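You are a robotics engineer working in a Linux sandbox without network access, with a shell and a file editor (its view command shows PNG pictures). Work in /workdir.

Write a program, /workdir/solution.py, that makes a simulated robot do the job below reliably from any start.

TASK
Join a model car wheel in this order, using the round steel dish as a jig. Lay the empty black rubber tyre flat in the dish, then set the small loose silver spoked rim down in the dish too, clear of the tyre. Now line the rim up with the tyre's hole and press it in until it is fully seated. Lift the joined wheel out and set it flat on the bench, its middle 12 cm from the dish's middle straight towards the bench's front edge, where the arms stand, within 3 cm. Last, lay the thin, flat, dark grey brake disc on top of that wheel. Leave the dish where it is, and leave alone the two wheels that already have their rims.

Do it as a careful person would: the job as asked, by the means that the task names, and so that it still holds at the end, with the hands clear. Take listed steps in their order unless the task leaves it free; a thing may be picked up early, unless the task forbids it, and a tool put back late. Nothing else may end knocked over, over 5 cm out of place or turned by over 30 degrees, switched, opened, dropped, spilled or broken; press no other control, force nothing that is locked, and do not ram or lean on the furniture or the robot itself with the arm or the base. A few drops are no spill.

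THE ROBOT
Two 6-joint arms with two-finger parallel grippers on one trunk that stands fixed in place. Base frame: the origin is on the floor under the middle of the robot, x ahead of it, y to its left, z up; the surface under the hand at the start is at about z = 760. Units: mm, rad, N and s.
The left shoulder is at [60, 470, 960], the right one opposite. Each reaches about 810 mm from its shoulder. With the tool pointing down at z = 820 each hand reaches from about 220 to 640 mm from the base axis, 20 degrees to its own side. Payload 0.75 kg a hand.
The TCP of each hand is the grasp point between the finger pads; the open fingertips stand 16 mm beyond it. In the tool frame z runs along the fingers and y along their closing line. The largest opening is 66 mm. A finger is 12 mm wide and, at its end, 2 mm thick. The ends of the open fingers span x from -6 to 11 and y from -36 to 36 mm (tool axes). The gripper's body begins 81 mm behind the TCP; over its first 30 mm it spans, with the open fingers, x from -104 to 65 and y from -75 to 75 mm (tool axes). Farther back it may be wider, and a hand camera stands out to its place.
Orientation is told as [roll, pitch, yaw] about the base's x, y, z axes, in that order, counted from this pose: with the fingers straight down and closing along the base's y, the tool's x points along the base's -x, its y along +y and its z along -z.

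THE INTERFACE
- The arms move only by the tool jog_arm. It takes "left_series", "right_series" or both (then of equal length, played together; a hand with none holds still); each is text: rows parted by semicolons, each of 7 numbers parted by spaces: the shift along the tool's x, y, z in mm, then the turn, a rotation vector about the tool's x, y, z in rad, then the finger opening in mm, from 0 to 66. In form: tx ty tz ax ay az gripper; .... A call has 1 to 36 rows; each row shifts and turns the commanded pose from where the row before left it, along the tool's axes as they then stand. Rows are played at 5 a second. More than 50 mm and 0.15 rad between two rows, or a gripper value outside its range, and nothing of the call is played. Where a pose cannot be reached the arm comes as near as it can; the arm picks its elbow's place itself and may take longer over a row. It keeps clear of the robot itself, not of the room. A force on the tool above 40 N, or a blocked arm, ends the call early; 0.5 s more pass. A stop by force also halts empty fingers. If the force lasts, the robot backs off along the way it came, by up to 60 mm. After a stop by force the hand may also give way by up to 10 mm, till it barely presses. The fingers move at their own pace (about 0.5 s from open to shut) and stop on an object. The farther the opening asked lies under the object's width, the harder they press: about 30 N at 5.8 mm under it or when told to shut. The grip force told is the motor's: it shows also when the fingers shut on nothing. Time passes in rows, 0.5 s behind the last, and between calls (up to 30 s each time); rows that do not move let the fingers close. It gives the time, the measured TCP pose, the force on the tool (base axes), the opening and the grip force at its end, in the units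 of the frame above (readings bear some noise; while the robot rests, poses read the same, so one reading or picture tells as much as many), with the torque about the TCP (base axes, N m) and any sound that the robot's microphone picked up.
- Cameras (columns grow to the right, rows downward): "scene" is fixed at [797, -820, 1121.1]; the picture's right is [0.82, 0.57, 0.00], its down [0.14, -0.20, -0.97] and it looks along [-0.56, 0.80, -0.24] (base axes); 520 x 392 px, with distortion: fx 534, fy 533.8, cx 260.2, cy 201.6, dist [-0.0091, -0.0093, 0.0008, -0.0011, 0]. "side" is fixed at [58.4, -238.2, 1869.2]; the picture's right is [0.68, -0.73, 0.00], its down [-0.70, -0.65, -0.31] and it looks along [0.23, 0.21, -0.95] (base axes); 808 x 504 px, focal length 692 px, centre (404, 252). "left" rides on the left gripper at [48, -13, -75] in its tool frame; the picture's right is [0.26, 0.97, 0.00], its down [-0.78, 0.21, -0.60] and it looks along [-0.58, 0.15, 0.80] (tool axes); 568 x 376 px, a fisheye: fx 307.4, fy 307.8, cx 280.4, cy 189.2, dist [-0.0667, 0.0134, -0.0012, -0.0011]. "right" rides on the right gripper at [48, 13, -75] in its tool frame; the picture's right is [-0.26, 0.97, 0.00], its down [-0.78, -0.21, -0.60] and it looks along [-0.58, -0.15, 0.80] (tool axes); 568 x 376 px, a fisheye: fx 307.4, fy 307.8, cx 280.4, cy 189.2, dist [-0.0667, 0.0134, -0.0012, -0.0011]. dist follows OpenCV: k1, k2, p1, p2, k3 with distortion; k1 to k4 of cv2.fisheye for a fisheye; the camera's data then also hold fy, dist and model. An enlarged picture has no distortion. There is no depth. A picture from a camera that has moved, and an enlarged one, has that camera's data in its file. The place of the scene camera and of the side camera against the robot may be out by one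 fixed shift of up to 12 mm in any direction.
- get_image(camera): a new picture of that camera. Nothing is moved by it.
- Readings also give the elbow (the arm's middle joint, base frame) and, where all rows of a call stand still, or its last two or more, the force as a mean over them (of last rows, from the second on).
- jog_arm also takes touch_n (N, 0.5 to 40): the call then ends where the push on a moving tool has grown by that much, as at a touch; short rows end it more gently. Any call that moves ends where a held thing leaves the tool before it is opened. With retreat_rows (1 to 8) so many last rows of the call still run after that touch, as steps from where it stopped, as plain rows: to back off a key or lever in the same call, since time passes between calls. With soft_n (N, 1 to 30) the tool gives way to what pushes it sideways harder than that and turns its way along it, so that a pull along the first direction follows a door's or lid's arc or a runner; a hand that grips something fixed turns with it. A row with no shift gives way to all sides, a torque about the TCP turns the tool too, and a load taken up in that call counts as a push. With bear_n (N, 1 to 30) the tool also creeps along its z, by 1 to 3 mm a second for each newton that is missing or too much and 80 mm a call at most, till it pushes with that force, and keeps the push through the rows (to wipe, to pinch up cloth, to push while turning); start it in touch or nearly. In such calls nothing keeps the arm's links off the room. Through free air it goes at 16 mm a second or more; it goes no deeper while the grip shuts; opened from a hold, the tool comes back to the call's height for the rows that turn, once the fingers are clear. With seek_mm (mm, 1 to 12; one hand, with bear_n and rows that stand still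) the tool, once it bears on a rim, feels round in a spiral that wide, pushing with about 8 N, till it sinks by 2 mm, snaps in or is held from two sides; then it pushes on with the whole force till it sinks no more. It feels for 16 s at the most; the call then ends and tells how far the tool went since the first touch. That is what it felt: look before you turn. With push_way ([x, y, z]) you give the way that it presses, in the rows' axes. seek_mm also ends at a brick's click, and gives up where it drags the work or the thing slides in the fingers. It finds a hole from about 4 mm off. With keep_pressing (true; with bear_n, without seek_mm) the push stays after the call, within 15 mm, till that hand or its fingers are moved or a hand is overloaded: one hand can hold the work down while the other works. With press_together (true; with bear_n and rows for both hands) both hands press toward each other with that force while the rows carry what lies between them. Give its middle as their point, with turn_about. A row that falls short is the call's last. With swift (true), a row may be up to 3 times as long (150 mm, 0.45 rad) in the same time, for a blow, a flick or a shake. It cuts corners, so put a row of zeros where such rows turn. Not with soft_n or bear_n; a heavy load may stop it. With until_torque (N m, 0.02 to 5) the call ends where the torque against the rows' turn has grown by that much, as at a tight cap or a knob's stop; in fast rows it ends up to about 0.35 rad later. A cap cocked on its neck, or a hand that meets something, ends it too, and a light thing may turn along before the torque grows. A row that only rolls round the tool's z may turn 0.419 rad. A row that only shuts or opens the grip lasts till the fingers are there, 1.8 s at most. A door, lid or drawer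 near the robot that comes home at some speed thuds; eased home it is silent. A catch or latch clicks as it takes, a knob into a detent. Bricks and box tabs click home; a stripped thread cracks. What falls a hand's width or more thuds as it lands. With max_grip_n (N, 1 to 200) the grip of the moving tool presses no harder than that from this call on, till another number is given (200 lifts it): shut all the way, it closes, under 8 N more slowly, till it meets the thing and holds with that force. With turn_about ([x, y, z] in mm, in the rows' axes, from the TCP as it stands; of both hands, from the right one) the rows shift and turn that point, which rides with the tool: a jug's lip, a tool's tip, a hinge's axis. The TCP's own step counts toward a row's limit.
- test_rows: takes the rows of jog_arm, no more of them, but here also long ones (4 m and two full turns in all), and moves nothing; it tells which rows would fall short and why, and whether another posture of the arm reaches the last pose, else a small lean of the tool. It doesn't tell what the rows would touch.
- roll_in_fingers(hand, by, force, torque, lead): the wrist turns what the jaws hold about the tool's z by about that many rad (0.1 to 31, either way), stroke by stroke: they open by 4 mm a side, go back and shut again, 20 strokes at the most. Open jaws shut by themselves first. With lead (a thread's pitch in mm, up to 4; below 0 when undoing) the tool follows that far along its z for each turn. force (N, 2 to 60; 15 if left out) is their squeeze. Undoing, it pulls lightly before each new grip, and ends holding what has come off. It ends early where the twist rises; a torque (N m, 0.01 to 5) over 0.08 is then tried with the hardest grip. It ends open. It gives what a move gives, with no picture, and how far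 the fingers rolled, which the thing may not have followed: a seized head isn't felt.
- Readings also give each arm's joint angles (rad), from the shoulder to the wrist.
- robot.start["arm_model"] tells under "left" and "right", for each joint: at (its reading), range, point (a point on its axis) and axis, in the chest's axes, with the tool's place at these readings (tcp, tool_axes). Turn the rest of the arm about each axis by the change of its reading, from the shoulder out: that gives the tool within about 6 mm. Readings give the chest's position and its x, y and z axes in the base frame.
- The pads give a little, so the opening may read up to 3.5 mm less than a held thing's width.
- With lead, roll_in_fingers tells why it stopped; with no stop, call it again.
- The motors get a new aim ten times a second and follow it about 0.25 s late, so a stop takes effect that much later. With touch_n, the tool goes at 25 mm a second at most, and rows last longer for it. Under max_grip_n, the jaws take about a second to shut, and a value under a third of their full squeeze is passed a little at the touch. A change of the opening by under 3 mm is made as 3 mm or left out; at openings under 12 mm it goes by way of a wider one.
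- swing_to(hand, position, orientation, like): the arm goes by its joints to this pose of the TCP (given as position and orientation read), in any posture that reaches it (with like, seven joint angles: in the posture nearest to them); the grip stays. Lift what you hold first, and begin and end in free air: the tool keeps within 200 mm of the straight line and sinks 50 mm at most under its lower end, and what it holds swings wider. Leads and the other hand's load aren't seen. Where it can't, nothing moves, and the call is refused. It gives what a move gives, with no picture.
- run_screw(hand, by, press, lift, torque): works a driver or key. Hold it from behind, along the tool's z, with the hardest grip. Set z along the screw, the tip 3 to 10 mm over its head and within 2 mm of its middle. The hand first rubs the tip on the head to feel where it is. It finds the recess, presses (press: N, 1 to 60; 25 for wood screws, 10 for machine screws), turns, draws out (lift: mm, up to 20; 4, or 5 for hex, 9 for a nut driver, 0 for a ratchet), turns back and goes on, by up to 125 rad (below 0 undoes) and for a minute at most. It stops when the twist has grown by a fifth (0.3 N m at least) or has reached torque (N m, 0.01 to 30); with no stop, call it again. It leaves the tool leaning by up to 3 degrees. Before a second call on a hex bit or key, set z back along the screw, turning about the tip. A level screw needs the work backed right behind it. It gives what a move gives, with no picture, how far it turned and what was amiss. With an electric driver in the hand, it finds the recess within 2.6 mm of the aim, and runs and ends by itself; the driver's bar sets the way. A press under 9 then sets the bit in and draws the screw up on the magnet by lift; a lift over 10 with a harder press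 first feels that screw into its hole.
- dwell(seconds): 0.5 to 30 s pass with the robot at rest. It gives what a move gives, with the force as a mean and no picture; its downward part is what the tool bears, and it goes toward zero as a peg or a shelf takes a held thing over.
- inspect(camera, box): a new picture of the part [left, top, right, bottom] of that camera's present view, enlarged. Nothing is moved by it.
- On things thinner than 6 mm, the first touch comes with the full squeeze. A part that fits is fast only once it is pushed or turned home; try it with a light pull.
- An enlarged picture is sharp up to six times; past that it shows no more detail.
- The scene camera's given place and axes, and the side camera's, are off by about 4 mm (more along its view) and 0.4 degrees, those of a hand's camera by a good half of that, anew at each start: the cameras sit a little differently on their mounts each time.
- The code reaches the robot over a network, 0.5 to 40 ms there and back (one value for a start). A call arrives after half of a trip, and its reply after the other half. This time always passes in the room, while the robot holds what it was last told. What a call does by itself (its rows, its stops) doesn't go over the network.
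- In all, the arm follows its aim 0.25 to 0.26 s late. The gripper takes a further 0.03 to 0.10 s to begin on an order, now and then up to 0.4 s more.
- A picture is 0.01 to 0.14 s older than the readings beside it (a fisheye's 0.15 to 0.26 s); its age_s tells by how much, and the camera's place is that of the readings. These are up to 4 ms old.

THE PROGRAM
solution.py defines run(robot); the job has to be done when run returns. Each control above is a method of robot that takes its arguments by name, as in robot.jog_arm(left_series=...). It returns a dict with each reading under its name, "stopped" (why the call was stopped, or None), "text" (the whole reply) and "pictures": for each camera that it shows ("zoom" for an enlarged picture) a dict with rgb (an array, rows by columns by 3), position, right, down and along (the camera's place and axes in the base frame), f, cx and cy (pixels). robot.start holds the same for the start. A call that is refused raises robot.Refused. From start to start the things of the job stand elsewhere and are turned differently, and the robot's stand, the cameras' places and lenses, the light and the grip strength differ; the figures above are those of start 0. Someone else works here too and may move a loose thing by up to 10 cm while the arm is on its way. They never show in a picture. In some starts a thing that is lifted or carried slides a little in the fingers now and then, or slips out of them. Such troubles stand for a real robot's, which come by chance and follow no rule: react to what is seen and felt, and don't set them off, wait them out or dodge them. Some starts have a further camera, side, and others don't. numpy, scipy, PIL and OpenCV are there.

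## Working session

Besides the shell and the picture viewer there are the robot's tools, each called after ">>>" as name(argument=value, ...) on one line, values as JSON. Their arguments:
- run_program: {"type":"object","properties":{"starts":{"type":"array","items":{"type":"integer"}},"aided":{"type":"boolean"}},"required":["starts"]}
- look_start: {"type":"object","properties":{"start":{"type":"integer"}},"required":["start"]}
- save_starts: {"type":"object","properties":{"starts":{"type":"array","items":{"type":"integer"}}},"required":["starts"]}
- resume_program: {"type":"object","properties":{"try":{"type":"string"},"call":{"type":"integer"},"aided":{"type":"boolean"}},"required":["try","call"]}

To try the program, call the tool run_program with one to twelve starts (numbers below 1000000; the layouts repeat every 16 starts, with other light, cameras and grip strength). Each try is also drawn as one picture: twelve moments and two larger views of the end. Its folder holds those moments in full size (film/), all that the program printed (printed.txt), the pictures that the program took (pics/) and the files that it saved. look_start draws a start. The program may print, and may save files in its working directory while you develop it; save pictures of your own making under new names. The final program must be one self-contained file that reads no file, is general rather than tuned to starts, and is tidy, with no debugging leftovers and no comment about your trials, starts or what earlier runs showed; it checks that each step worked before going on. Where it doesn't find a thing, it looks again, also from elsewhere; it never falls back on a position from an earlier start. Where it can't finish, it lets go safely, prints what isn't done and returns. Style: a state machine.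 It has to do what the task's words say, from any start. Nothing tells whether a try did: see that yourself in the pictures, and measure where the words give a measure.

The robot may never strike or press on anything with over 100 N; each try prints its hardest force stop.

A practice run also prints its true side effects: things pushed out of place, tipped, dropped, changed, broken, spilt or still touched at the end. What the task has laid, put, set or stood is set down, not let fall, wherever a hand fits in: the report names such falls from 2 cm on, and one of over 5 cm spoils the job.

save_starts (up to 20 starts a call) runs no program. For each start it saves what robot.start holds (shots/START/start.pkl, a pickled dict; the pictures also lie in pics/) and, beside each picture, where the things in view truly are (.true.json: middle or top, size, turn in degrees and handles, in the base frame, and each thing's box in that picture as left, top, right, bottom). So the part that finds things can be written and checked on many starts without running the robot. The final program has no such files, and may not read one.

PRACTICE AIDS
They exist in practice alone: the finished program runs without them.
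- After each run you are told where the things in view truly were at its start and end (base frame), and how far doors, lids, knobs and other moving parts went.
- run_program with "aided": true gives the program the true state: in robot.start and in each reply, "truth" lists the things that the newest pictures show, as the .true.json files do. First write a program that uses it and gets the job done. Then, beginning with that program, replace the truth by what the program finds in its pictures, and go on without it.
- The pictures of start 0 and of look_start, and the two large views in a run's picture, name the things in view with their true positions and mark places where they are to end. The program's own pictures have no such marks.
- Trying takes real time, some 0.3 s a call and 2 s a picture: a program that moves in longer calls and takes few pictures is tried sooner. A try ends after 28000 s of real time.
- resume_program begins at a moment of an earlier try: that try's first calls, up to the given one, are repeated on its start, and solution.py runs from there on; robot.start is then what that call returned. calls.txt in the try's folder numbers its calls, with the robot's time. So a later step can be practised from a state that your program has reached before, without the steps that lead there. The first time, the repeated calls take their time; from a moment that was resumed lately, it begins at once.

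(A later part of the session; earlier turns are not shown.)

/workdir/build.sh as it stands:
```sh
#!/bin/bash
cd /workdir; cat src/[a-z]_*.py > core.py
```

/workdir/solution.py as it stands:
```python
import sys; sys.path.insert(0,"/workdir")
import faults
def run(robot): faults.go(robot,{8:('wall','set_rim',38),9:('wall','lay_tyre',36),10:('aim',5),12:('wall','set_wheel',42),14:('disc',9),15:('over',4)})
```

View /workdir/v/m.png

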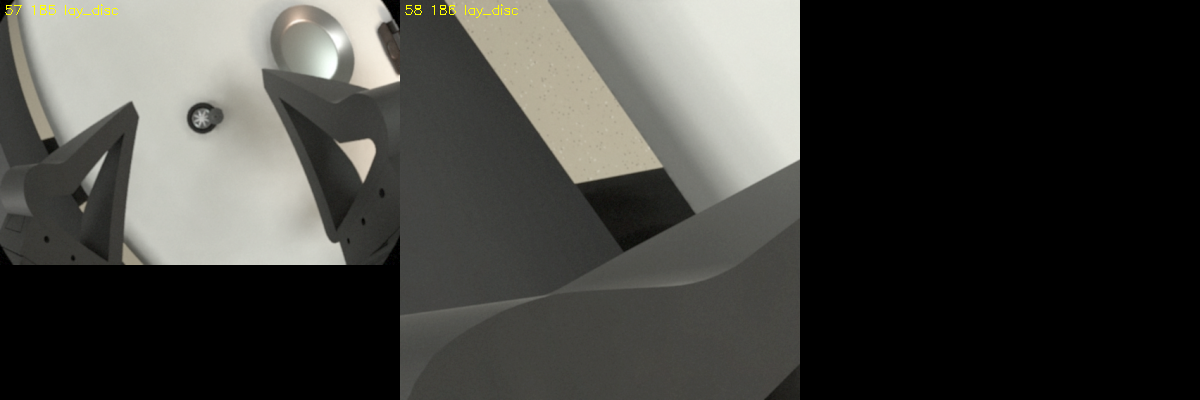

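```bash
cd /workdir && ls && wc -l src/*.py && cat dev.sh final.sh && cat src/g_job.py
```

```text
__pycache__
build.sh
cal1.py
cal2.py
core.py
dev.py
dev.sh
devrun.py
ex.py
faults.py
final.sh
fing.py
jarm.py
kin.py
lib.py
mont.py
obs.pkl
pics
pv.py
rect.py
runs
shots
showp.py
solution.py
src
start0
summ.py
t2.py
t_ba.py
t_cover.py
t_fr.py
t_scan.py
t_spoke.py
t_tau.py
t_tau2.py
t_ty.py
t_ty2.py
t_ty3.py
t_ty4.py
t_ty5.py
tr.py
tyre_cases.pkl
v
vis.py
  117 src/a_kin.py
  327 src/b_vis.py
  258 src/c_arm.py
   63 src/d_map.py
  155 src/e_find.py
  172 src/f_hands.py
  294 src/g_job.py
 1386 total
#!/bin/bash
cd /workdir; ./build.sh; printf 'import sys; sys.path.insert(0,"/workdir")\nimport devrun\ndef run(robot): devrun.go(robot)\n' > solution.py
#!/bin/bash
# strips the dev lines and writes the self-contained program
cd /workdir; ./build.sh
python3 - <<'PY'
import re
s=open('core.py').read()
s=''.join(l for l in s.splitlines(True) if not re.match(r'\s*dbg\w*\(',l))
s=re.sub(r'\n*\n(# -{10,} \w+\n)',r'\n\n\n\1',s)
assert 'dbg' not in s
compile(s,'solution.py','exec')
open('solution.py','w').write(s.rstrip('\n')+'\n')
PY
python3 -m pyflakes solution.py 2>/dev/null; wc solution.py


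# ----------------------------------------------------------------------- job

TYRE_FROM_MIDDLE = 12.0
RIM_FROM_TYRE = 26.5
GOAL_FROM_DISH = np.array([-120.0, 0.0, 0.0])
RIM_SHOWING = 4.6
RIM_TILT = np.radians(10)
PRESS_FORCES = (10, 16, 22, 27, 32)
MOST_SETBACKS = 18
MOST_STEPS = 80
TASKS = ("laying the tyre in the dish", "setting the rim beside it", "pressing the rim in",
         "setting the wheel on the bench", "laying the disc on the wheel")


class Job(Hands):
    """The task as a state machine: each state does one step, checks it and names the next."""

    def __init__(self, robot):
        super().__init__(robot)
        self.robot = robot
        self.state = self.look_round
        self.patience = MOST_SETBACKS
        self.done = 0
        self.fitter = None
        self.presses = 0
        self.joined = False

    # The tyre lies on the dish's far side as the fitting hand points, and the rim on its near side.

    def ahead(self):
        return self.fitter.grasp_axes(self.locate("dish"), 0)[:, 0]

    def tyre_place(self):
        return level(self.locate("dish"), FLOOR) + TYRE_FROM_MIDDLE * self.ahead()

    def rim_place(self):
        return self.locate("tyre") - RIM_FROM_TYRE * self.ahead()

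    def goal(self):
        return self.locate("dish") + GOAL_FROM_DISH

    def jig_lean(self, elbow):
        return min(self.fitter.least_lean(self.locate("tyre"), elbow), MOST_LEAN)

    def hub_offset(self, arm):
        """How far the rim's spoked face lies from the middle of the tyre under the hand."""
        tyre = self.marks["tyre"].foot
        hub = measure(arm, "rim", tyre + 1.5 * UP, 4)
        return gap(hub[1], tyre) if hub else np.inf

    def settle(self, point):
        """Bring the fingertips to rest at a point in the air."""
        arm = self.fitter
        for _ in range(15):
            miss = point - arm.tip()
            dbg("  settle", miss)
            if abs(miss[2]) < 0.9 and gap(point, arm.tip()) < 1.4:
                break
            arm.nudge(miss)
        arm.relax()

    def grip_rim_high(self, lean):
        """Grip the rim by its upper part; gives the height at which the fingertips felt the dish's floor."""
        arm, refuge = self.fitter, self.free_spot("rim")
        foot = self.straddle(arm, "rim", arm.grasp_axes(self.locate("tyre"), lean))
        floor = arm.tip(arm.landing)[2]
        for _ in range(3):
            self.settle(level(foot, floor + RIM_SHOWING))
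            self.grip(arm, "rim", foot, lean)
            showing = RIM_SHOWING + arm.sink(floor + RIM_SHOWING)
            dbg("  showing", showing, self.load.showing)
            arm.relax()
            if abs(showing - RIM_SHOWING) < 1.7:
                self.load = self.load._replace(refuge=refuge, showing=showing)
                return floor
            self.load, foot = None, level(arm.tip(), FLOOR)
            arm.set_fingers(WIDTH["rim"] + 9)
        raise Trouble("the fingers don't hold the rim by its upper part")

    def approach_hole(self, R):
        """Lift the held rim, look at the tyre from beside it and from above it; gives the middle of its mouth."""
        arm, tyre, beside = self.fitter, self.locate("tyre"), self.rim_place()
        z = FLOOR + TYRE_HEIGHT + self.load.showing + 7
        arm.go(level(arm.tip(), z), R, pace=8)
        if gap(arm.tip(), beside) > 8:
            arm.go(level(beside, z), R, pace=8)
        self.lose("tyre", tyre)
        self.confirm(arm, "tyre", tyre)
        tyre = self.locate("tyre")
        arm.go(level(tyre, z), R, pace=8)
        seen = measure(arm, "tyre", tyre, 1.6)
        return (seen[1] if seen else tyre) + TYRE_HEIGHT * UP

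    def hook_in(self, hole, R):
        """Dip the tilted rim's low edge into the hole, draw the tyre along by it till the two are centred,
        then set the rim upright and lower it till the fingertips rest on the tyre."""
        arm, hanging = self.fitter, self.hanging()
        left = rot_z(arm.bearing(hole))[:, 1]
        way = np.sign((self.locate("dish") - hole) @ left)
        tilt = Rotation.from_rotvec(np.cross(UP, way * left) * RIM_TILT).as_matrix()
        point = hole - 1.7 * way * left - tilt @ hanging
        dbg("hook", way, self.load.showing, hanging)
        arm.go(point + 5 * arm.slope(point), tilt @ R, pace=10)
        arm.line_up(point, 0.6)
        arm.sink(point[2])
        for _ in range(2):
            arm.sweep(4.5 * way)
            if arm.sink(point[2] - 2) < -1:
                break
        upright = arm.tip() + tilt @ hanging - hanging
        arm.go(upright - 3 * arm.slope(upright), R, pace=10)
        arm.sink(hole[2])
        self.marks["tyre"] = Mark("tyre", level(arm.tip() + hanging, FLOOR))

    # States

    def look_round(self):
        self.survey()
        dish, tyre, rim, disc = (self.locate(kind) for kind in ("dish", "tyre", "rim", "disc"))
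        dbg("survey", dish, tyre, rim, disc, [(a.errors[:6] * 57.3, a.errors[6:]) for a in self.arms])

        def strain(arm):
            far_side = dish + TYRE_FROM_MIDDLE * arm.grasp_axes(dish, 0)[:, 0]
            return max(arm.least_lean(far_side, elbow=1.1), min(self.lean_for(arm, tyre, rim), MOST_LEAN))

        self.fitter = min(self.arms, key=strain)
        return self.lay_tyre

    def lay_tyre(self):
        self.done = 0
        if gap(self.locate("tyre"), self.tyre_place()) > 5:
            if gap(self.locate("rim"), self.tyre_place()) < RIM_FROM_TYRE - 3.5:
                self.set_aside("rim")
            self.bring(self.fitter, "tyre", self.tyre_place)
        if not self.near("dish", self.locate("tyre"), FLOOR_RADIUS - 11):
            raise Trouble("the tyre isn't on the dish's floor")
        self.done = 1
        return self.set_rim

    def set_rim(self):
        if gap(self.locate("rim"), self.rim_place()) > 3:
            self.bring(self.fitter, "rim", self.rim_place)
        if self.near("tyre", self.locate("rim"), RIM_FROM_TYRE - 3.5):
            raise Trouble("the rim isn't clear of the tyre")
        dbg_truth("set")
        self.done = 2
        return self.insert_rim

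    def insert_rim(self):
        arm = self.fitter
        floor = self.grip_rim_high(self.jig_lean(elbow=1.1))
        R = arm.tool()[1]
        arm.heard = ""
        for _ in range(2):
            self.hook_in(self.approach_hole(R), R)
            dbg("height", arm.tip()[2] - floor)
            if arm.tip()[2] < floor + TYRE_HEIGHT + 0.7:
                arm.relax()
                self.load = None
                arm.set_fingers(WIDTH["rim"] + 5)
                self.rise(arm, FLOOR + 30)
                dbg_truth("released")
                return self.inspect_jig
        raise Trouble("the rim doesn't find the hole")

    def inspect_jig(self):
        """See how far the work in the dish has got."""
        arm, tyre = self.fitter, self.locate("tyre")
        if tyre[2] < FLOOR:
            return self.lay_tyre
        self.marks["tyre"] = Mark("tyre", tyre)
        arm.opening = WIDTH["tyre"] + 12
        tyre = self.hover(arm, "tyre", arm.grasp_axes(tyre, self.jig_lean(elbow=1.25)), (30,))
        if self.hub_offset(arm) < 1.5:
            return self.press_rim
        view = arm.look()
        filled = darkness(view, tyre, "tyre", 0, 6) > 1.3 * darkness(view, tyre, "tyre", 10, 12)
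        return self.free_rim if filled else self.lay_tyre

    def free_rim(self):
        """Lift out a rim that sits askew in the tyre's mouth and set it down on the bench."""
        arm, tyre, lean = self.fitter, self.locate("tyre"), self.jig_lean(elbow=1.1)
        point, refuge = tyre + (TYRE_HEIGHT + 1.5) * UP, self.free_spot("rim")
        arm.opening = WIDTH["rim"] + 14
        arm.go(point + 2 * UP, arm.grasp_axes(tyre, lean), pace=8)
        self.settle(point)
        self.grip(arm, "rim", point - 4 * UP, lean, leeway=3.5)
        self.load = self.load._replace(refuge=refuge)
        self.let_go()
        return self.inspect_jig

    def press_rim(self):
        arm, tyre = self.fitter, self.locate("tyre")
        arm.set_fingers(0)
        if self.touch_down(arm, tyre + TYRE_HEIGHT * UP, None) > 3.5:
            self.rise(arm, FLOOR + 30)
            return self.free_rim
        self.presses += 1
        with suppress(Trouble):  # a stop by force means that the press is hard enough
            for force in PRESS_FORCES:
                snapped = "snap" in arm.heard
                arm.push_down((force - 3, force + 2 * (self.presses - 1)))
                dbg("press", force, arm.reply[arm.side + "_force"], arm.tip() - tyre, arm.heard)
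                if snapped:
                    break
        arm.relax()
        self.rise(arm, FLOOR + 30)
        dbg_truth("pressed")
        self.joined = "snap" in arm.heard or self.presses > 3
        self.marks["tyre"] = Mark("tyre", level(arm.tip(), FLOOR))
        return self.set_wheel if self.joined else self.inspect_jig

    def set_wheel(self):
        self.done = 3
        if gap(self.locate("tyre"), self.goal()) > 12:
            if self.near("disc", self.goal(), 38):
                self.set_aside("disc", [self.goal()])
            self.bring(self.fitter, "tyre", self.goal)
            if self.hub_offset(self.fitter) > 1.5 and not self.near("disc", self.locate("tyre"), 10):
                self.joined = False
                raise Trouble("the rim didn't come along with the tyre")
        dbg_truth("wheel")
        self.done = 4
        return self.lay_disc

    def lay_disc(self):
        disc, wheel = self.locate("disc"), self.locate("tyre")
        if gap(disc, wheel) > 3:
            arm = min(self.arms, key=lambda a: (self.lean_for(a, disc, wheel), gap(disc, shoulder(a.side))))
            lean = self.lean_for(arm, disc, wheel)
            if lean > MOST_LEAN:
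                self.set_aside("disc")
                return self.lay_disc
            self.pick(arm, "disc", lean)
            top = self.hover(arm, "tyre", arm.grasp_axes(wheel, lean), (CARRY - BENCH,)) + TYRE_HEIGHT * UP
            self.put(top)
            self.confirm(arm, "disc", top)
        dbg_truth("disc")
        return self.check_all

    def check_all(self):
        """Look at the wheel, the disc and the dish as they lie now."""
        arm = next(arm for arm in self.arms if arm not in self.parked)
        wheel, dish = self.locate("tyre"), self.locate("dish")
        arm.opening = 50.0
        self.marks["tyre"] = Mark("tyre", wheel)
        wheel = self.hover(arm, "tyre", arm.grasp_axes(wheel, max(arm.least_lean(wheel), 0.4)), (40,))
        self.lose("disc", wheel)
        self.confirm(arm, "disc", wheel + TYRE_HEIGHT * UP)
        self.lose("dish", dish)
        dbg("final", self.marks["disc"].foot - wheel, wheel - self.goal())
        if gap(wheel, self.goal()) > 20 or not self.near("disc", wheel, 4):
            raise Trouble("the wheel or the disc lies off its place")
        return None

    # Running the states

    def attempt(self, action, *arguments):
        """Tells whether an action ran through without trouble."""
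        try:
            action(*arguments)
        except (Trouble, self.robot.Refused) as trouble:
            print(f"Setback: {trouble}")
            dbg("TROUBLE", trouble)
            dbg_truth("trouble")
            self.patience -= 6 if isinstance(trouble, Missing) else 1
            return False
        return True

    def step(self):
        dbg("STATE", self.state.__name__)
        self.state = self.state()

    def recover(self):
        """Let go, and go back to the state that takes the job up again."""
        any(self.attempt(action) for action in (self.let_go, self.let_go, self.release_here))
        if self.joined:
            self.state = self.set_wheel
        elif self.state not in (self.look_round, self.lay_tyre):
            self.state = self.inspect_jig

    def run(self):
        for _ in range(MOST_STEPS):
            if self.state and self.patience > 0 and not self.attempt(self.step):
                self.recover()
        for arm in self.arms:
            self.attempt(self.park, arm)
        print("Not done: " + "; ".join(TASKS[self.done:]) + "." if self.state else "Done.")


def run(robot):
    Job(robot).run()
```

```bash
cd /workdir && cat src/e_find.py src/f_hands.py
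```

```text
# -------------------------------------------------------------------- search

FLOOR = BENCH + 3.7
FLOOR_RADIUS = 28.5
AREA = np.array([195.0, -350.0, BENCH]), (415, 700)

# Places for the left hand; the right one takes their mirror images.
PARKING = np.array([330.0, 350.0, 900.0])
LOOKOUTS = np.array([[380, 170, 880], [540, 130, 890], [510, 70, 880], [400, 100, 890], [330, -30, 880.0]])
MORE_LOOKOUTS = np.array([[440, 260, 860], [260, 110, 860], [370, 50, 840], [470, 90, 830], [300, 270, 870.0]])
LOOKOUT_LEAN = 0.5


def spot(view, kind, guess, reach, clarity):
    """The foot of a part in a close view, or None."""
    if kind == "rim":
        foot, spokes = find_spokes(view, guess, reach)
        dbg("   measure rim", foot - guess, spokes)
        return foot if spokes > clarity else None
    if kind == "disc" and guess[2] > FLOOR + 2:
        foot, bore = find_bore(view, guess, reach)
        dbg("   measure bore", foot - guess, bore)
        return foot if bore > 0.55 else None
    if kind == "tyre":
        foot, band = find_band(view, guess, reach)
        dbg("   measure band", foot - guess, band)
        if band > 0.2:
            return foot
    foot, fits, in_sight = fit_outline(view, search_outline(view, guess, kind, reach, 0.7), kind)
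    dbg("   measure", kind, foot - guess, fits, in_sight)
    return foot if fits > max(0.18, 0.6 * in_sight) else None


def measure(arm, kind, guess, reach, clarity=0.33):
    """Look closely for a part that lies flat within reach of a guess; gives the view and its foot, or None."""
    view = arm.look() if kind == "dish" else arm.zoom(guess + 5 * UP, OUTLINES[kind][0][0] + reach + 5)
    foot = None if view is None else spot(view, kind, guess, reach, clarity)
    return (view, foot) if foot is not None and gap(foot, guess) < 1.5 * reach else None


def has_spokes(view, foot):
    return find_spokes(view, foot, 2)[1] > 0.33


class Search:
    """Knows where the parts lie, and looks for those that are missing."""

    def __init__(self, robot):
        self.arms = [Arm(robot, "left"), Arm(robot, "right")]
        self.map = Map(self.arms)
        self.marks, self.last_seen = {}, {}
        self.parked, self.eye_known = set(), set()
        self.looks = dict.fromkeys(self.arms, 0)

    def other(self, arm):
        return self.arms[arm is self.arms[0]]

    def own_side(self, arm, point):
        return point * [1, -SIGN[arm.side], 1]

    def rise(self, arm, z=BENCH + 45):
        if arm.tip()[2] < z - 8:
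            arm.go(level(arm.tip(), z), pace=10)

    def park(self, arm):
        if arm not in self.parked:
            self.rise(arm)
            point = self.own_side(arm, PARKING)
            arm.go(point, arm.grasp_axes(point, 0), pace=40)
            self.parked.add(arm)

    def use(self, arm):
        self.park(self.other(arm))
        self.parked.discard(arm)

    def near(self, kind, point, distance):
        return kind in self.marks and gap(point, self.marks[kind].foot) < distance

    def ground(self, point):
        """A point dropped onto what lies under it: the dish's floor or the bench."""
        return level(point, FLOOR if self.near("dish", point, FLOOR_RADIUS + 5) else BENCH)

    def record(self, arm, kind, view, foot, gate=0, spread=0.3):
        """Add a sighting to a part's mark; outside the gate the part has been moved and gets a new mark."""
        if not self.near(kind, foot, gate):
            self.marks[kind] = Mark(kind, foot)
        self.map.sight(arm, view, self.marks[kind], foot, spread)

    def lose(self, kind, where):
        self.marks.pop(kind, None)
        self.last_seen[kind] = where

    def is_ours(self, kind, view, foot):
        """Tells the empty tyre, the bare rim and the disc from each other and from a finished wheel."""
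        if kind == "rim":
            return darkness(view, foot - 2 * UP, "tyre", 10.5, 12.5) > 0.3
        if kind == "disc" or kind == "tyre" and kind not in self.last_seen:
            return not has_spokes(view, foot)
        return True

    def guesses(self, kind, found, gate):
        """Where to look closely for a part, each place with its reach."""
        places = [(foot if kind == "dish" else self.ground(foot), 6) for k, foot in found if k == kind]
        if kind in self.marks:
            return [place for place in places if self.near(kind, place[0], gate)]
        if kind != "dish" and kind in self.last_seen and self.near("dish", self.last_seen[kind], 90):
            places.append((level(self.marks["dish"].foot, FLOOR), FLOOR_RADIUS - OUTLINES[kind][0][0] + 8))
        if kind == "disc" and kind in self.last_seen and self.near("tyre", self.last_seen[kind], 30):
            places.append((self.marks["tyre"].foot + TYRE_HEIGHT * UP, 9))
        return places

    def look_from(self, arm, point, kinds):
        """Take a hand to a lookout and mark which of these kinds of part its camera sees."""
        self.use(arm)
        self.rise(arm)
        arm.opening = 66.0 if arm in self.eye_known else 40.0
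        arm.go(point, arm.grasp_axes(point, max(LOOKOUT_LEAN, arm.least_lean(point, 0.8))), pace=40)
        if arm not in self.eye_known:
            if arm.find_eye():
                self.eye_known.add(arm)
            arm.set_fingers(66)
        gate = 60 if self.looks[arm] < len(LOOKOUTS) else 15
        self.looks[arm] += 1
        found = scan(arm.look(), *AREA)
        dbg("look", arm.side, point, arm in self.eye_known, [(k, f[:2].round()) for k, f in found])
        for kind in kinds:
            for guess, reach in self.guesses(kind, found, gate):
                seen = measure(arm, kind, guess, reach)
                if seen and self.is_ours(kind, *seen):
                    self.record(arm, kind, *seen, gate, 0.4)
                    break
        if self.map.sightings:
            self.map.fit()

    def survey(self):
        for arm in self.arms:
            for point in LOOKOUTS:
                self.look_from(arm, self.own_side(arm, point), ("dish", "tyre", "rim", "disc"))

    def locate(self, kind):
        """A part's foot; if it has no mark, look round the place where it was last, then everywhere."""
        lookouts = [(arm, self.own_side(arm, p)) for arm in self.arms for p in np.vstack([MORE_LOOKOUTS, LOOKOUTS])]
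        if kind in self.last_seen and kind not in self.marks:
            last = self.last_seen[kind]
            lookouts.sort(key=lambda at: gap(at[1], last) + 60 * (at[0] in self.parked))
            above = level(last, BENCH + 65)
            lookouts[2:2] = [(arm, above) for arm in self.arms if arm.least_lean(above, 0.8) < 0.7]
        for arm, point in lookouts:
            if kind not in self.marks:
                self.look_from(arm, point, [kind])
        if kind not in self.marks:
            raise Missing(f"the {kind} is nowhere to be seen")
        return self.marks[kind].foot


# ------------------------------------------------------------------ handling

WIDTH = {"tyre": 25.6, "rim": 14.1, "disc": 12.5}
CARRY = BENCH + 28
MOST_LEAN = np.radians(33)

# A held part: where it goes in case of trouble, the hand's lean, and how far it hangs below the fingertips.
Load = namedtuple("Load", "arm kind refuge lean showing")


class Hands(Search):
    """Picks parts up and sets them down, checking each stage."""

    def __init__(self, robot):
        super().__init__(robot)
        self.load = None

    def hover(self, arm, kind, R, heights):
        """Close in on a part from above, looking at it again from each height; gives its foot."""
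        mark, count = self.marks[kind], len(self.map.sightings)
        self.use(arm)
        if gap(arm.tip(), mark.foot) > 12:
            self.rise(arm, CARRY + 6)
        for height in heights:
            arm.go(mark.foot + height * UP, R)
            seen = measure(arm, kind, mark.foot, 8 if height > 25 else 4)
            if not seen:
                self.lose(kind, mark.foot)
                self.map.forget(count)
                raise Trouble(f"the {kind} isn't where it was")
            self.map.sight(arm, seen[0], mark, seen[1], 0.25)
            self.map.fit()
        return mark.foot

    def check_dish(self, arm):
        """With the hand over the dish, take note of where the dish is now."""
        if self.near("dish", arm.tip(), 40):
            dish = self.marks["dish"].foot
            seen = measure(arm, "dish", dish, 10)
            if not seen:
                self.lose("dish", dish)
                raise Trouble("the dish isn't where it was")
            self.record(arm, "dish", *seen, gate=2, spread=0.5)

    def touch_down(self, arm, point, R):
        """Bring the fingertips down lightly on a point; tells how far above it they came to rest."""
        arm.go(point + 5 * arm.slope(point), R, pace=10)
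        arm.line_up(point, 0.9)
        rest = arm.sink(point[2])
        dbg("  down", arm.tip() - point, (arm.slack() * 1000).round())
        return rest

    def straddle(self, arm, kind, R):
        """Lower the open fingers round a part till they rest on what it lies on; gives its foot."""
        room = 12 if self.marks[kind].foot[2] == BENCH else 9 if self.marks[kind].foot[2] == FLOOR else 6
        arm.opening = WIDTH[kind] + room
        foot = self.hover(arm, kind, R, (40, 15))
        rest = self.touch_down(arm, foot, R)
        if rest < 3:
            self.map.touch(arm, foot[2])
            self.map.fit()
        arm.relax()
        seen = measure(arm, kind, foot, 4, clarity=0.25)
        if not seen or gap(seen[1], arm.tip()) > 3.5 or rest > 5:
            self.lose(kind, foot)
            raise Trouble(f"the fingers didn't come down round the {kind}")
        return seen[1]

    def grip(self, arm, kind, foot, lean, leeway=2.0):
        arm.set_fingers(WIDTH[kind] - 5)
        dbg("  grip", kind, arm.width)
        self.lose(kind, foot)
        if abs(arm.width - WIDTH[kind]) > leeway:
            arm.set_fingers(max(arm.width, WIDTH[kind]) + 7)
            raise Trouble(f"the fingers missed the {kind}")
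        self.load = Load(arm, kind, foot, lean, max(arm.tip()[2] - foot[2], 0))

    def holding(self):
        return self.load is not None and self.load.arm.width > WIDTH[self.load.kind] - 3

    def hanging(self):
        """The way from the fingertips to the held part's foot, as the camera sees it."""
        arm, kind = self.load[:2]
        if not self.holding():
            raise Trouble(f"the {kind} has slipped out of the fingers")
        guess = arm.tip() - self.load.showing * UP
        seen = measure(arm, kind, guess, 3.5, clarity=0.2)
        return (seen[1] if seen else guess) - arm.tip()

    def pick(self, arm, kind, lean):
        R = arm.grasp_axes(self.marks[kind].foot, lean)
        self.grip(arm, kind, self.straddle(arm, kind, R), lean)
        arm.go(level(arm.tip(), CARRY), R, pace=10)

    def carry_over(self, point):
        arm, z = self.load.arm, CARRY + self.load.showing
        self.rise(arm, z + 4)
        arm.go(level(point, z), arm.grasp_axes(point, self.load.lean), pace=20)

    def put(self, point):
        """Lower the held part till its foot rests on a point, let go and lift the fingers off it."""
        arm, kind = self.load[:2]
        R = arm.grasp_axes(point, self.load.lean)
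        self.touch_down(arm, point - self.hanging(), R)
        arm.relax()
        self.last_seen[kind], self.load = point, None
        arm.set_fingers(arm.width + 7)
        arm.go(level(arm.tip(), BENCH + 40), R, pace=10)

    def confirm(self, arm, kind, point):
        """Check that a part lies flat near a point, and mark it."""
        seen = measure(arm, kind, point, 6)
        if not seen:
            raise Trouble(f"the {kind} doesn't lie flat where it was put")
        self.record(arm, kind, *seen)

    def lean_for(self, arm, *points):
        return max(arm.least_lean(point) for point in points)

    def carry(self, arm, kind, place):
        """Move a part to where `place()` says, which is asked anew as the picture of things improves."""
        lean = self.lean_for(arm, self.locate(kind), place())
        if lean > 1.2 * MOST_LEAN:
            raise Trouble(f"the {kind} lies out of reach")
        dbg("carry", kind, arm.side, self.marks[kind].foot, place(), lean * 57.3)
        self.pick(arm, kind, lean)
        self.check_dish(arm)
        self.carry_over(place())
        self.check_dish(arm)
        point = place()
        self.put(point)
        self.confirm(arm, kind, point)

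    def free_spot(self, kind, keep_free=()):
        """A place on the bench in front of the dish that both hands reach and no other part is near."""
        dish = self.locate("dish")
        taken = [mark.foot for k, mark in self.marks.items() if k != kind] + list(keep_free)
        spots = [np.array([dish[0] - ahead, y, BENCH]) for ahead in (105, 140, 175) for y in range(-60, 61, 30)]
        return max(spots, key=lambda s: min(70, *(gap(s, point) for point in taken)) - 0.1 * abs(s[1]))

    def set_aside(self, kind, keep_free=()):
        foot, spot = self.locate(kind), self.free_spot(kind, keep_free)
        self.carry(min(self.arms, key=lambda arm: self.lean_for(arm, foot, spot)), kind, lambda: spot)

    def bring(self, arm, kind, place):
        """Carry a part with this hand; the other one first moves it nearer if need be."""
        if arm.least_lean(self.locate(kind)) > MOST_LEAN:
            self.set_aside(kind)
        self.carry(arm, kind, place)

    def let_go(self):
        """After trouble: set down what is still held, and lift the fingers clear."""
        if self.load:
            self.last_seen[self.load.kind] = self.load.arm.tip()
        if self.holding():
            self.carry_over(self.load.refuge)
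            self.put(self.load.refuge)
        self.load = None
        for arm in self.arms:
            self.rise(arm)

    def release_here(self):
        """The last resort: lower a held part straight down, open the fingers there and lift them."""
        if self.holding():
            arm, kind = self.load[:2]
            arm.sink(self.ground(arm.tip())[2] + self.load.showing)
            arm.relax()
            self.last_seen[kind], self.load = arm.tip(), None
            arm.set_fingers(arm.width + 7)
        self.let_go()
```

```bash
cd /workdir && cat src/b_vis.py
```

```text
# -------------------------------------------------------------------- vision

# Each part is a stack of level circles (radius, height above its foot).
OUTLINES = {
    "tyre": [(13.33, 2.6), (10.6, 10.0), (13.33, 7.4)],
    "rim": [(7.4, 0.0), (7.75, 7.7)],
    "disc": [(6.5, 0.0), (6.5, 1.8)],
    "dish": [(43.2, 16.5)],
}
# Between two radii a part's top is within these shares of the brightness round it.
SHADES = {"tyre": (9, 11.5, 0, 0.45), "disc": (0, 4, 0, 0.55), "dish": (0, 26, 0.3, 2)}
TYRE_HEIGHT = 10.0
TYRE_BAND = (9.17, 9.87, 10.57)
SPOKE_HEIGHT = 7.3
DISC_HEIGHT = 3.0
TURNS = np.linspace(0, 2 * np.pi, 120, endpoint=False)
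OUTWARD = np.stack([np.cos(TURNS), np.sin(TURNS), 0 * TURNS], 1)

# One finger in tool axes, y counted outward from its pad: three edges near the tip and two hulls.
FINGER_EDGES = [((6.0, 0, 16), (-1.0, 0, 16)), ((-3.2, 0.2, 14), (-13.2, 2.9, -14)),
                ((7.85, 2.9, 14), (12.6, 13.5, -10))]
FINGER_HULLS = [
    np.array([[7.45, 0, 16], [7.45, 2.05, 16], [-2.45, 0, 16], [-2.45, 2.05, 16],
              [19, 5.7, -42], [19, 27.6, -42], [-26, 6.5, -50], [-26, 31, -50]]),
    np.array([[x, y, z] for x, z in ((19, -36), (27, -43), (27, -66), (-30, -66), (-26, -50))
              for y in (6.5, 32)]),
]


def mark_height(kind):
    """How high above its foot lies what a picture shows of a part."""
    return SPOKE_HEIGHT if kind == "rim" else np.mean([h for _, h in OUTLINES[kind]])


def to_pixels(picture, v):
    """Pixel places of points given in the camera's axes."""
    x, y, z = v[..., 0], v[..., 1], v[..., 2]
    if picture.get("model") == "fisheye":
        r = np.maximum(np.hypot(x, y), 1e-9)
        a = np.arctan2(r, z)
        k = picture["dist"]
        scale = a * (1 + k[0] * a ** 2 + k[1] * a ** 4 + k[2] * a ** 6 + k[3] * a ** 8) / r
        scale = np.where(a < 1.3, scale, 10 / r)
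    else:
        scale = 1 / np.maximum(z, 1e-3)
    return np.stack([picture["cx"] + picture["f"] * x * scale,
                     picture["cy"] + picture.get("fy", picture["f"]) * y * scale], -1)


def on_finger(points, side, opening):
    return np.asarray(points, float) * [1, side, 1] + [0, side * opening / 2, 0]


def grey(picture):
    return cv2.GaussianBlur(picture["rgb"].astype(np.float32).mean(2), (0, 0), 0.7)


def pick_values(image, pixels, order=1):
    return map_coordinates(image, [pixels[..., 1], pixels[..., 0]], order=order)


def fit_fingertips(picture, origin, axes, opening):
    """The camera's true place on the hand, from the fingers' edges; also the share of edges that fit."""
    image = np.log(grey(picture) + 5)
    share = np.linspace(0, 1, 12)[:, None]
    points, normals = [], []
    for side in (-1, 1):
        inside = to_pixels(picture, (on_finger([2, 2, 6], side, opening) - origin) @ axes)
        for a, b in FINGER_EDGES:
            edge = on_finger(a + share * np.subtract(b, a), side, opening)
            px = to_pixels(picture, (edge - origin) @ axes)
            normal = unit((px[-1] - px[0])[::-1] * [1, -1])
            points.append(edge)
            normals.append(np.tile(normal * np.sign(normal @ (px.mean(0) - inside)), (len(edge), 1)))
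    points, normals = np.vstack(points), np.vstack(normals)
    px_per_mm = picture["f"] / 100

    across = np.arange(-7, 7.1, 0.5)
    places = origin + np.stack(np.meshgrid(across, across, np.arange(-12, 12.1, 3)), -1).reshape(-1, 3) @ axes.T
    px = to_pixels(picture, (points - places[:, None]) @ axes)
    step = normals * 0.5 * px_per_mm
    contrast = np.clip(pick_values(image, px + step) - pick_values(image, px - step), 0, 0.6)
    origin = places[contrast.mean(1).argmax()]

    image = grey(picture)
    for span in (1.2, 0.6):
        t = np.arange(-span * px_per_mm, span * px_per_mm, 0.25)
        px = to_pixels(picture, (points - origin) @ axes)
        values = pick_values(image, px[:, None] + normals[:, None] * t[:, None])
        edge = px + normals * t[2:-2][(values[:, 4:] - values[:, :-4]).argmax(1)][:, None]
        fit = least_squares(lambda o: ((to_pixels(picture, (points - o) @ axes) - edge) * normals).sum(1),
                            origin, loss="cauchy", f_scale=0.7)
        origin = fit.x
    return origin, float(np.mean(np.abs(fit.fun) < 0.2 * px_per_mm))


def finger_mask(picture, origin, axes, opening, margin):
    mask = np.zeros(picture["rgb"].shape[:2], np.uint8)
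    for side in (-1, 1):
        for hull in FINGER_HULLS:
            corners = on_finger(hull, side, opening)
            chords = [corners[:, None] + (corners - corners[:, None]) * t for t in (0, 0.25, 0.5)]
            v = (np.reshape(chords, (-1, 3)) - origin) @ axes
            px = np.clip(to_pixels(picture, v[v[:, 2] > 0.35 * np.hypot(v[:, 0], v[:, 1])]), -2e4, 2e4)
            if len(px) > 2:
                cv2.fillConvexPoly(mask, cv2.convexHull(px.astype(np.int32)), 1)
    size = 2 * int(np.ceil(margin * picture["f"] / 100)) + 1
    return cv2.dilate(mask, cv2.getStructuringElement(cv2.MORPH_ELLIPSE, (size, size)))


class View:
    """A hand camera's picture with the camera's true pose; the fingers are masked out."""

    def __init__(self, picture, origin, axes, hidden):
        self.picture, self.origin, self.axes = picture, origin, axes
        self.image = grey(picture)
        self.free = (hidden == 0).astype(np.uint8)
        if picture.get("model") == "fisheye":
            rows, columns = np.indices(hidden.shape)
            self.free[np.hypot(columns - picture["cx"], rows - picture["cy"]) > 0.9 * picture["f"]] = 0
        self.free[[0, -1]] = 0
        self.free[:, [0, -1]] = 0

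    def pixels(self, points):
        return to_pixels(self.picture, (np.asarray(points, float) - self.origin) @ self.axes)

    def sample(self, points):
        """Brightness at points in space, and whether each of them is in sight."""
        px = self.pixels(points)
        return pick_values(self.image, px), pick_values(self.free, px, order=0) > 0

    def resolution(self, point):
        return np.linalg.norm(point - self.origin) / self.picture["f"]

    def on_level(self, point, z):
        """Where the line of sight through a point meets a level."""
        return self.origin + (point - self.origin) * (z - self.origin[2]) / (point[2] - self.origin[2])

    def plan(self, corner, size, step):
        """A level patch redrawn as seen from straight above; x runs along the columns."""
        x, y = np.meshgrid(np.arange(0, size[0], step), np.arange(0, size[1], step))
        values, seen = self.sample(corner + np.stack([x, y, 0 * x], -1))
        return values.astype(np.float32), seen


def silhouette(eye, foot, kind, z):
    """A part's outline as thrown from the eye onto the level z, one point for each outward direction."""
    radii, heights = np.array(OUTLINES[kind]).T
    centres = foot + heights[:, None] * UP
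    scale = (z - eye[2]) / (centres[:, 2] - eye[2])
    centres, radii = eye + (centres - eye) * scale[:, None], radii * scale
    outer = (OUTWARD @ centres.T + radii).argmax(1)
    return centres[outer] + OUTWARD * radii[outer, None]


def search_outline(view, foot, kind, reach, step):
    """The place within reach where a part's outline has most brightness outside and least inside."""
    ring, out = silhouette(view.origin, foot, kind, foot[2] + OUTLINES[kind][-1][1])[::3], OUTWARD[::3]
    grid = np.arange(-reach, reach + 0.01, step)
    shifts = np.stack(np.meshgrid(grid, grid, [0]), -1).reshape(-1, 1, 3)
    outside, seen_outside = view.sample(shifts + ring + out * step)
    inside, seen_inside = view.sample(shifts + ring - out * step)
    contrast = np.clip(np.log((outside + 5) / (inside + 5)), -0.1, 0.3) * (seen_outside & seen_inside)
    return foot + shifts[contrast.mean(1).argmax(), 0]


def fit_outline(view, foot, kind):
    """Refine a part's foot on its outline, whose size may tell of a slightly different height.

    Gives the foot on its given level, and the shares of the outline that fit and that are in sight.
    """
    given, height = foot[2], mark_height(kind)
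    pixel = view.resolution(foot)
    leeway = 0.025 * np.linalg.norm(foot - view.origin)
    for span in (2.5, 1.2, 0.6):
        span = max(span, 2.5 * pixel)
        z = foot[2] + OUTLINES[kind][-1][1]
        ring = silhouette(view.origin, foot, kind, z)
        t = np.arange(-span, span, pixel / 4)
        values, seen = view.sample(ring[:, None] + OUTWARD[:, None] * t[:, None])
        rise = values[:, 6:] - values[:, :-6]
        seen = seen.all(1)
        good = seen & (rise.max(1) > 0.04 * values.mean(1))
        if good.sum() < 20:
            return level(foot, given), 0.0, seen.mean()
        edge = ring + OUTWARD * t[3:-3][rise.argmax(1)][:, None]
        scale = max(span / 6, pixel / 2)

        def misses(x):
            radial = ((silhouette(view.origin, x, kind, z) - edge) * OUTWARD).sum(1)[good]
            return np.r_[radial, np.full(16, (x[2] - given) / leeway * scale / 4)]

        fit = least_squares(misses, foot, loss="cauchy", f_scale=scale)
        foot = fit.x
    tolerance = max(0.3, 0.7 * pixel, 0.02 * OUTLINES[kind][0][0])
    fits = np.sum(np.abs(fit.fun[:-16]) < tolerance) / len(TURNS) * (abs(foot[2] - given) < 6 * leeway)
    return level(view.on_level(foot + height * UP, given + height), given), fits, seen.mean()


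def bandedness(view, foot, shifts, width, every=1):
    """For a tyre at each shift from a foot, how clearly its outline and the flat band on its top show."""
    top, out = foot + TYRE_HEIGHT * UP, OUTWARD[::every]
    rings = [top + radius * out for radius in TYRE_BAND] + [silhouette(view.origin, foot, "tyre", top[2])[::every]]
    rings = np.array(rings) + shifts[..., None, None, :]
    outside, seen_outside = view.sample(rings + width * out)
    inside, seen_inside = view.sample(rings - width * out)
    contrast = np.clip(np.log((outside + 5) / (inside + 5)) / 0.2, -1, 1) * (seen_outside & seen_inside)
    inner, middle, outer, outline = np.moveaxis(contrast, -2, 0)
    return (inner + np.abs(outer) - 2 * np.abs(middle) + outline).mean(-1) / 3


def find_band(view, foot, reach):
    """The foot of the tyre within reach, and how clear it is; its mirror image in the dish has no such band."""
    grid = np.arange(-reach, reach + 0.01, 0.4)
    shifts = np.stack(np.meshgrid(grid, grid, [0]), -1).reshape(-1, 3)
    start = foot + shifts[bandedness(view, foot, shifts, 0.35, 3).argmax()]
    simplex = start + np.array([[0, 0, 0], [0.3, 0, 0], [0, 0.3, 0], 2 * unit(start - view.origin)])
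    fit = minimize(lambda x: -bandedness(view, x, np.zeros(3), 0.2), start, method="Nelder-Mead",
                   options={"initial_simplex": simplex, "xatol": 0.05, "fatol": 0.002})
    height = mark_height("tyre")
    return level(view.on_level(fit.x + height * UP, foot[2] + height), foot[2]), -float(fit.fun)


def spokedness(view, hubs):
    """For each point, the share of the variation round it that repeats eight times a turn."""
    turns = np.linspace(0, 2 * np.pi, 64, endpoint=False)
    rings = np.arange(2.4, 6.3, 0.6)[:, None, None] * np.stack([np.cos(turns), np.sin(turns), 0 * turns], 1)
    values, seen = view.sample(np.asarray(hubs)[..., None, None, :] + rings)
    values = np.log(values + 10)
    mean = (values * seen).sum(-1, keepdims=True) / np.maximum(seen.sum(-1, keepdims=True), 1)
    power = np.abs(np.fft.rfft((values - mean) * seen)[..., 3:28]) ** 2
    spokes = power[..., 5::8].sum(-1) / (power.sum(-1) + 0.3)
    return spokes.mean(-1)


def find_spokes(view, foot, reach):
    """The foot of the rim whose spoked face lies within reach, and how clear the spokes are."""
    grid = np.arange(-reach, reach + 0.01, 0.5)
    hubs = foot + SPOKE_HEIGHT * UP + np.stack(np.meshgrid(grid, grid, [0]), -1).reshape(-1, 3)
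    hub = hubs[spokedness(view, hubs).argmax()]
    fit = minimize(lambda xy: -spokedness(view, level(xy, hub[2])), hub[:2], method="Nelder-Mead",
                   options={"initial_simplex": hub[:2] + np.array([[0, 0], [0.3, 0], [0, 0.3]]), "xatol": 0.02})
    return level(fit.x, foot[2]), -float(fit.fun)


def find_bore(view, foot, reach):
    """The foot of the disc whose dark centre hole lies within reach, and how clear the hole is."""
    grid = np.arange(-reach, reach + 0.01, 0.25)
    feet = foot + np.stack(np.meshgrid(grid, grid, [0]), -1).reshape(-1, 1, 3)
    hole, in_sight = view.sample(feet + DISC_HEIGHT * UP + 0.4 * OUTWARD[::20])
    hub = view.sample(feet + DISC_HEIGHT * UP + 1.6 * OUTWARD[::8])[0]
    clarity = np.log((hub.min(1) + 3) / (hole.mean(1) + 3)) * in_sight.all(1)
    return feet[clarity.argmax(), 0], float(clarity.max())


def darkness(view, foot, kind, inner, outer):
    """Brightness between two radii on a part's top, as a share of the brightness round the part."""
    radius, height = OUTLINES[kind][-1]
    top = foot + height * UP
    inside, seen = view.sample(top + np.linspace(inner, outer, 5)[:, None, None] * OUTWARD)
    around, seen_around = view.sample(silhouette(view.origin, foot, kind, top[2]) + 4 * OUTWARD)
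    if seen.sum() < 30 or seen_around.sum() < 10:
        return 1.0
    return float(inside[seen].mean() / np.percentile(around[seen_around], 70))


def scan(view, corner, size):
    """What in a wide picture may be one of the parts: a list of (kind, foot)."""
    values, seen = view.plan(corner + 4 * UP, size, 1.0)
    if seen.sum() < 1000:
        return []
    values[~seen] = 0
    bench = cv2.morphologyEx(cv2.blur(values, (3, 3)), cv2.MORPH_CLOSE, np.ones((41, 41), np.uint8))
    ratio = np.where(seen, values / np.maximum(bench, 1), 1)
    found = []

    def blobs(limit):
        mask = cv2.morphologyEx((ratio < limit).astype(np.uint8), cv2.MORPH_CLOSE,
                                cv2.getStructuringElement(cv2.MORPH_ELLIPSE, (7, 7)))
        for contour in cv2.findContours(mask, cv2.RETR_LIST, cv2.CHAIN_APPROX_NONE)[0]:
            centre, radius = cv2.minEnclosingCircle(contour)
            if cv2.contourArea(cv2.convexHull(contour)) > 0.4 * np.pi * radius ** 2:
                yield corner + [centre[0], centre[1], 0], radius

    def add(kind, foot, reach, least):
        if any(k == kind and gap(f, foot) < 6 for k, f in found):
            return
        foot, fits, in_sight = fit_outline(view, search_outline(view, foot, kind, reach, 1.0), kind)
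        if fits > least and fits > 0.65 * in_sight:
            inner, outer, darkest, lightest = SHADES[kind]
            if darkest < darkness(view, foot, kind, inner, outer) < lightest:
                found.append((kind, foot))

    for foot, radius in blobs(0.5):
        if 10 < radius < 20:
            add("tyre", foot, 4, 0.5)
        if 4.5 < radius < 10:
            add("disc", foot, 3, 0.5)
    for limit in (0.7, 0.85):
        for foot, radius in blobs(limit):
            if 5 < radius < 16 and all(gap(f, foot) > 10 for k, f in found if k != "disc"):
                if view.sample(foot + 5 * OUTWARD + 7 * UP)[1].all():
                    found.append(("rim", foot))
    for foot in dish_votes(view, corner, size):
        add("dish", foot, 5, 0.4)
    return found


def dish_votes(view, corner, size, step=2.0):
    """The likeliest places for the dish: rings of its size that are darker inside than outside."""
    radius, height = OUTLINES["dish"][0]
    values, seen = view.plan(corner + height * UP, size, step)
    seen = cv2.erode(seen.astype(np.uint8), np.ones((3, 3), np.uint8))
    slopes = [cv2.Sobel(np.log(values + 5), cv2.CV_32F, *d, ksize=3) * seen for d in ((1, 0), (0, 1))]
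    steep = np.maximum(np.hypot(*slopes), 0.4)
    y, x = np.mgrid[-26:27, -26:27] * step
    r = np.maximum(np.hypot(x, y), 1)
    ring = np.exp(-((r - radius) / 2.5) ** 2)
    votes = sum(cv2.filter2D(s / steep, -1, ring * d / r / ring.sum(), borderType=cv2.BORDER_CONSTANT)
                for s, d in zip(slopes, (x, y)))
    for _ in range(2):
        row, column = np.unravel_index(votes.argmax(), votes.shape)
        if votes[row, column] > 0.15:
            yield corner + [column * step, row * step, 0]
        cv2.circle(votes, (int(column), int(row)), 12, 0, -1)
```

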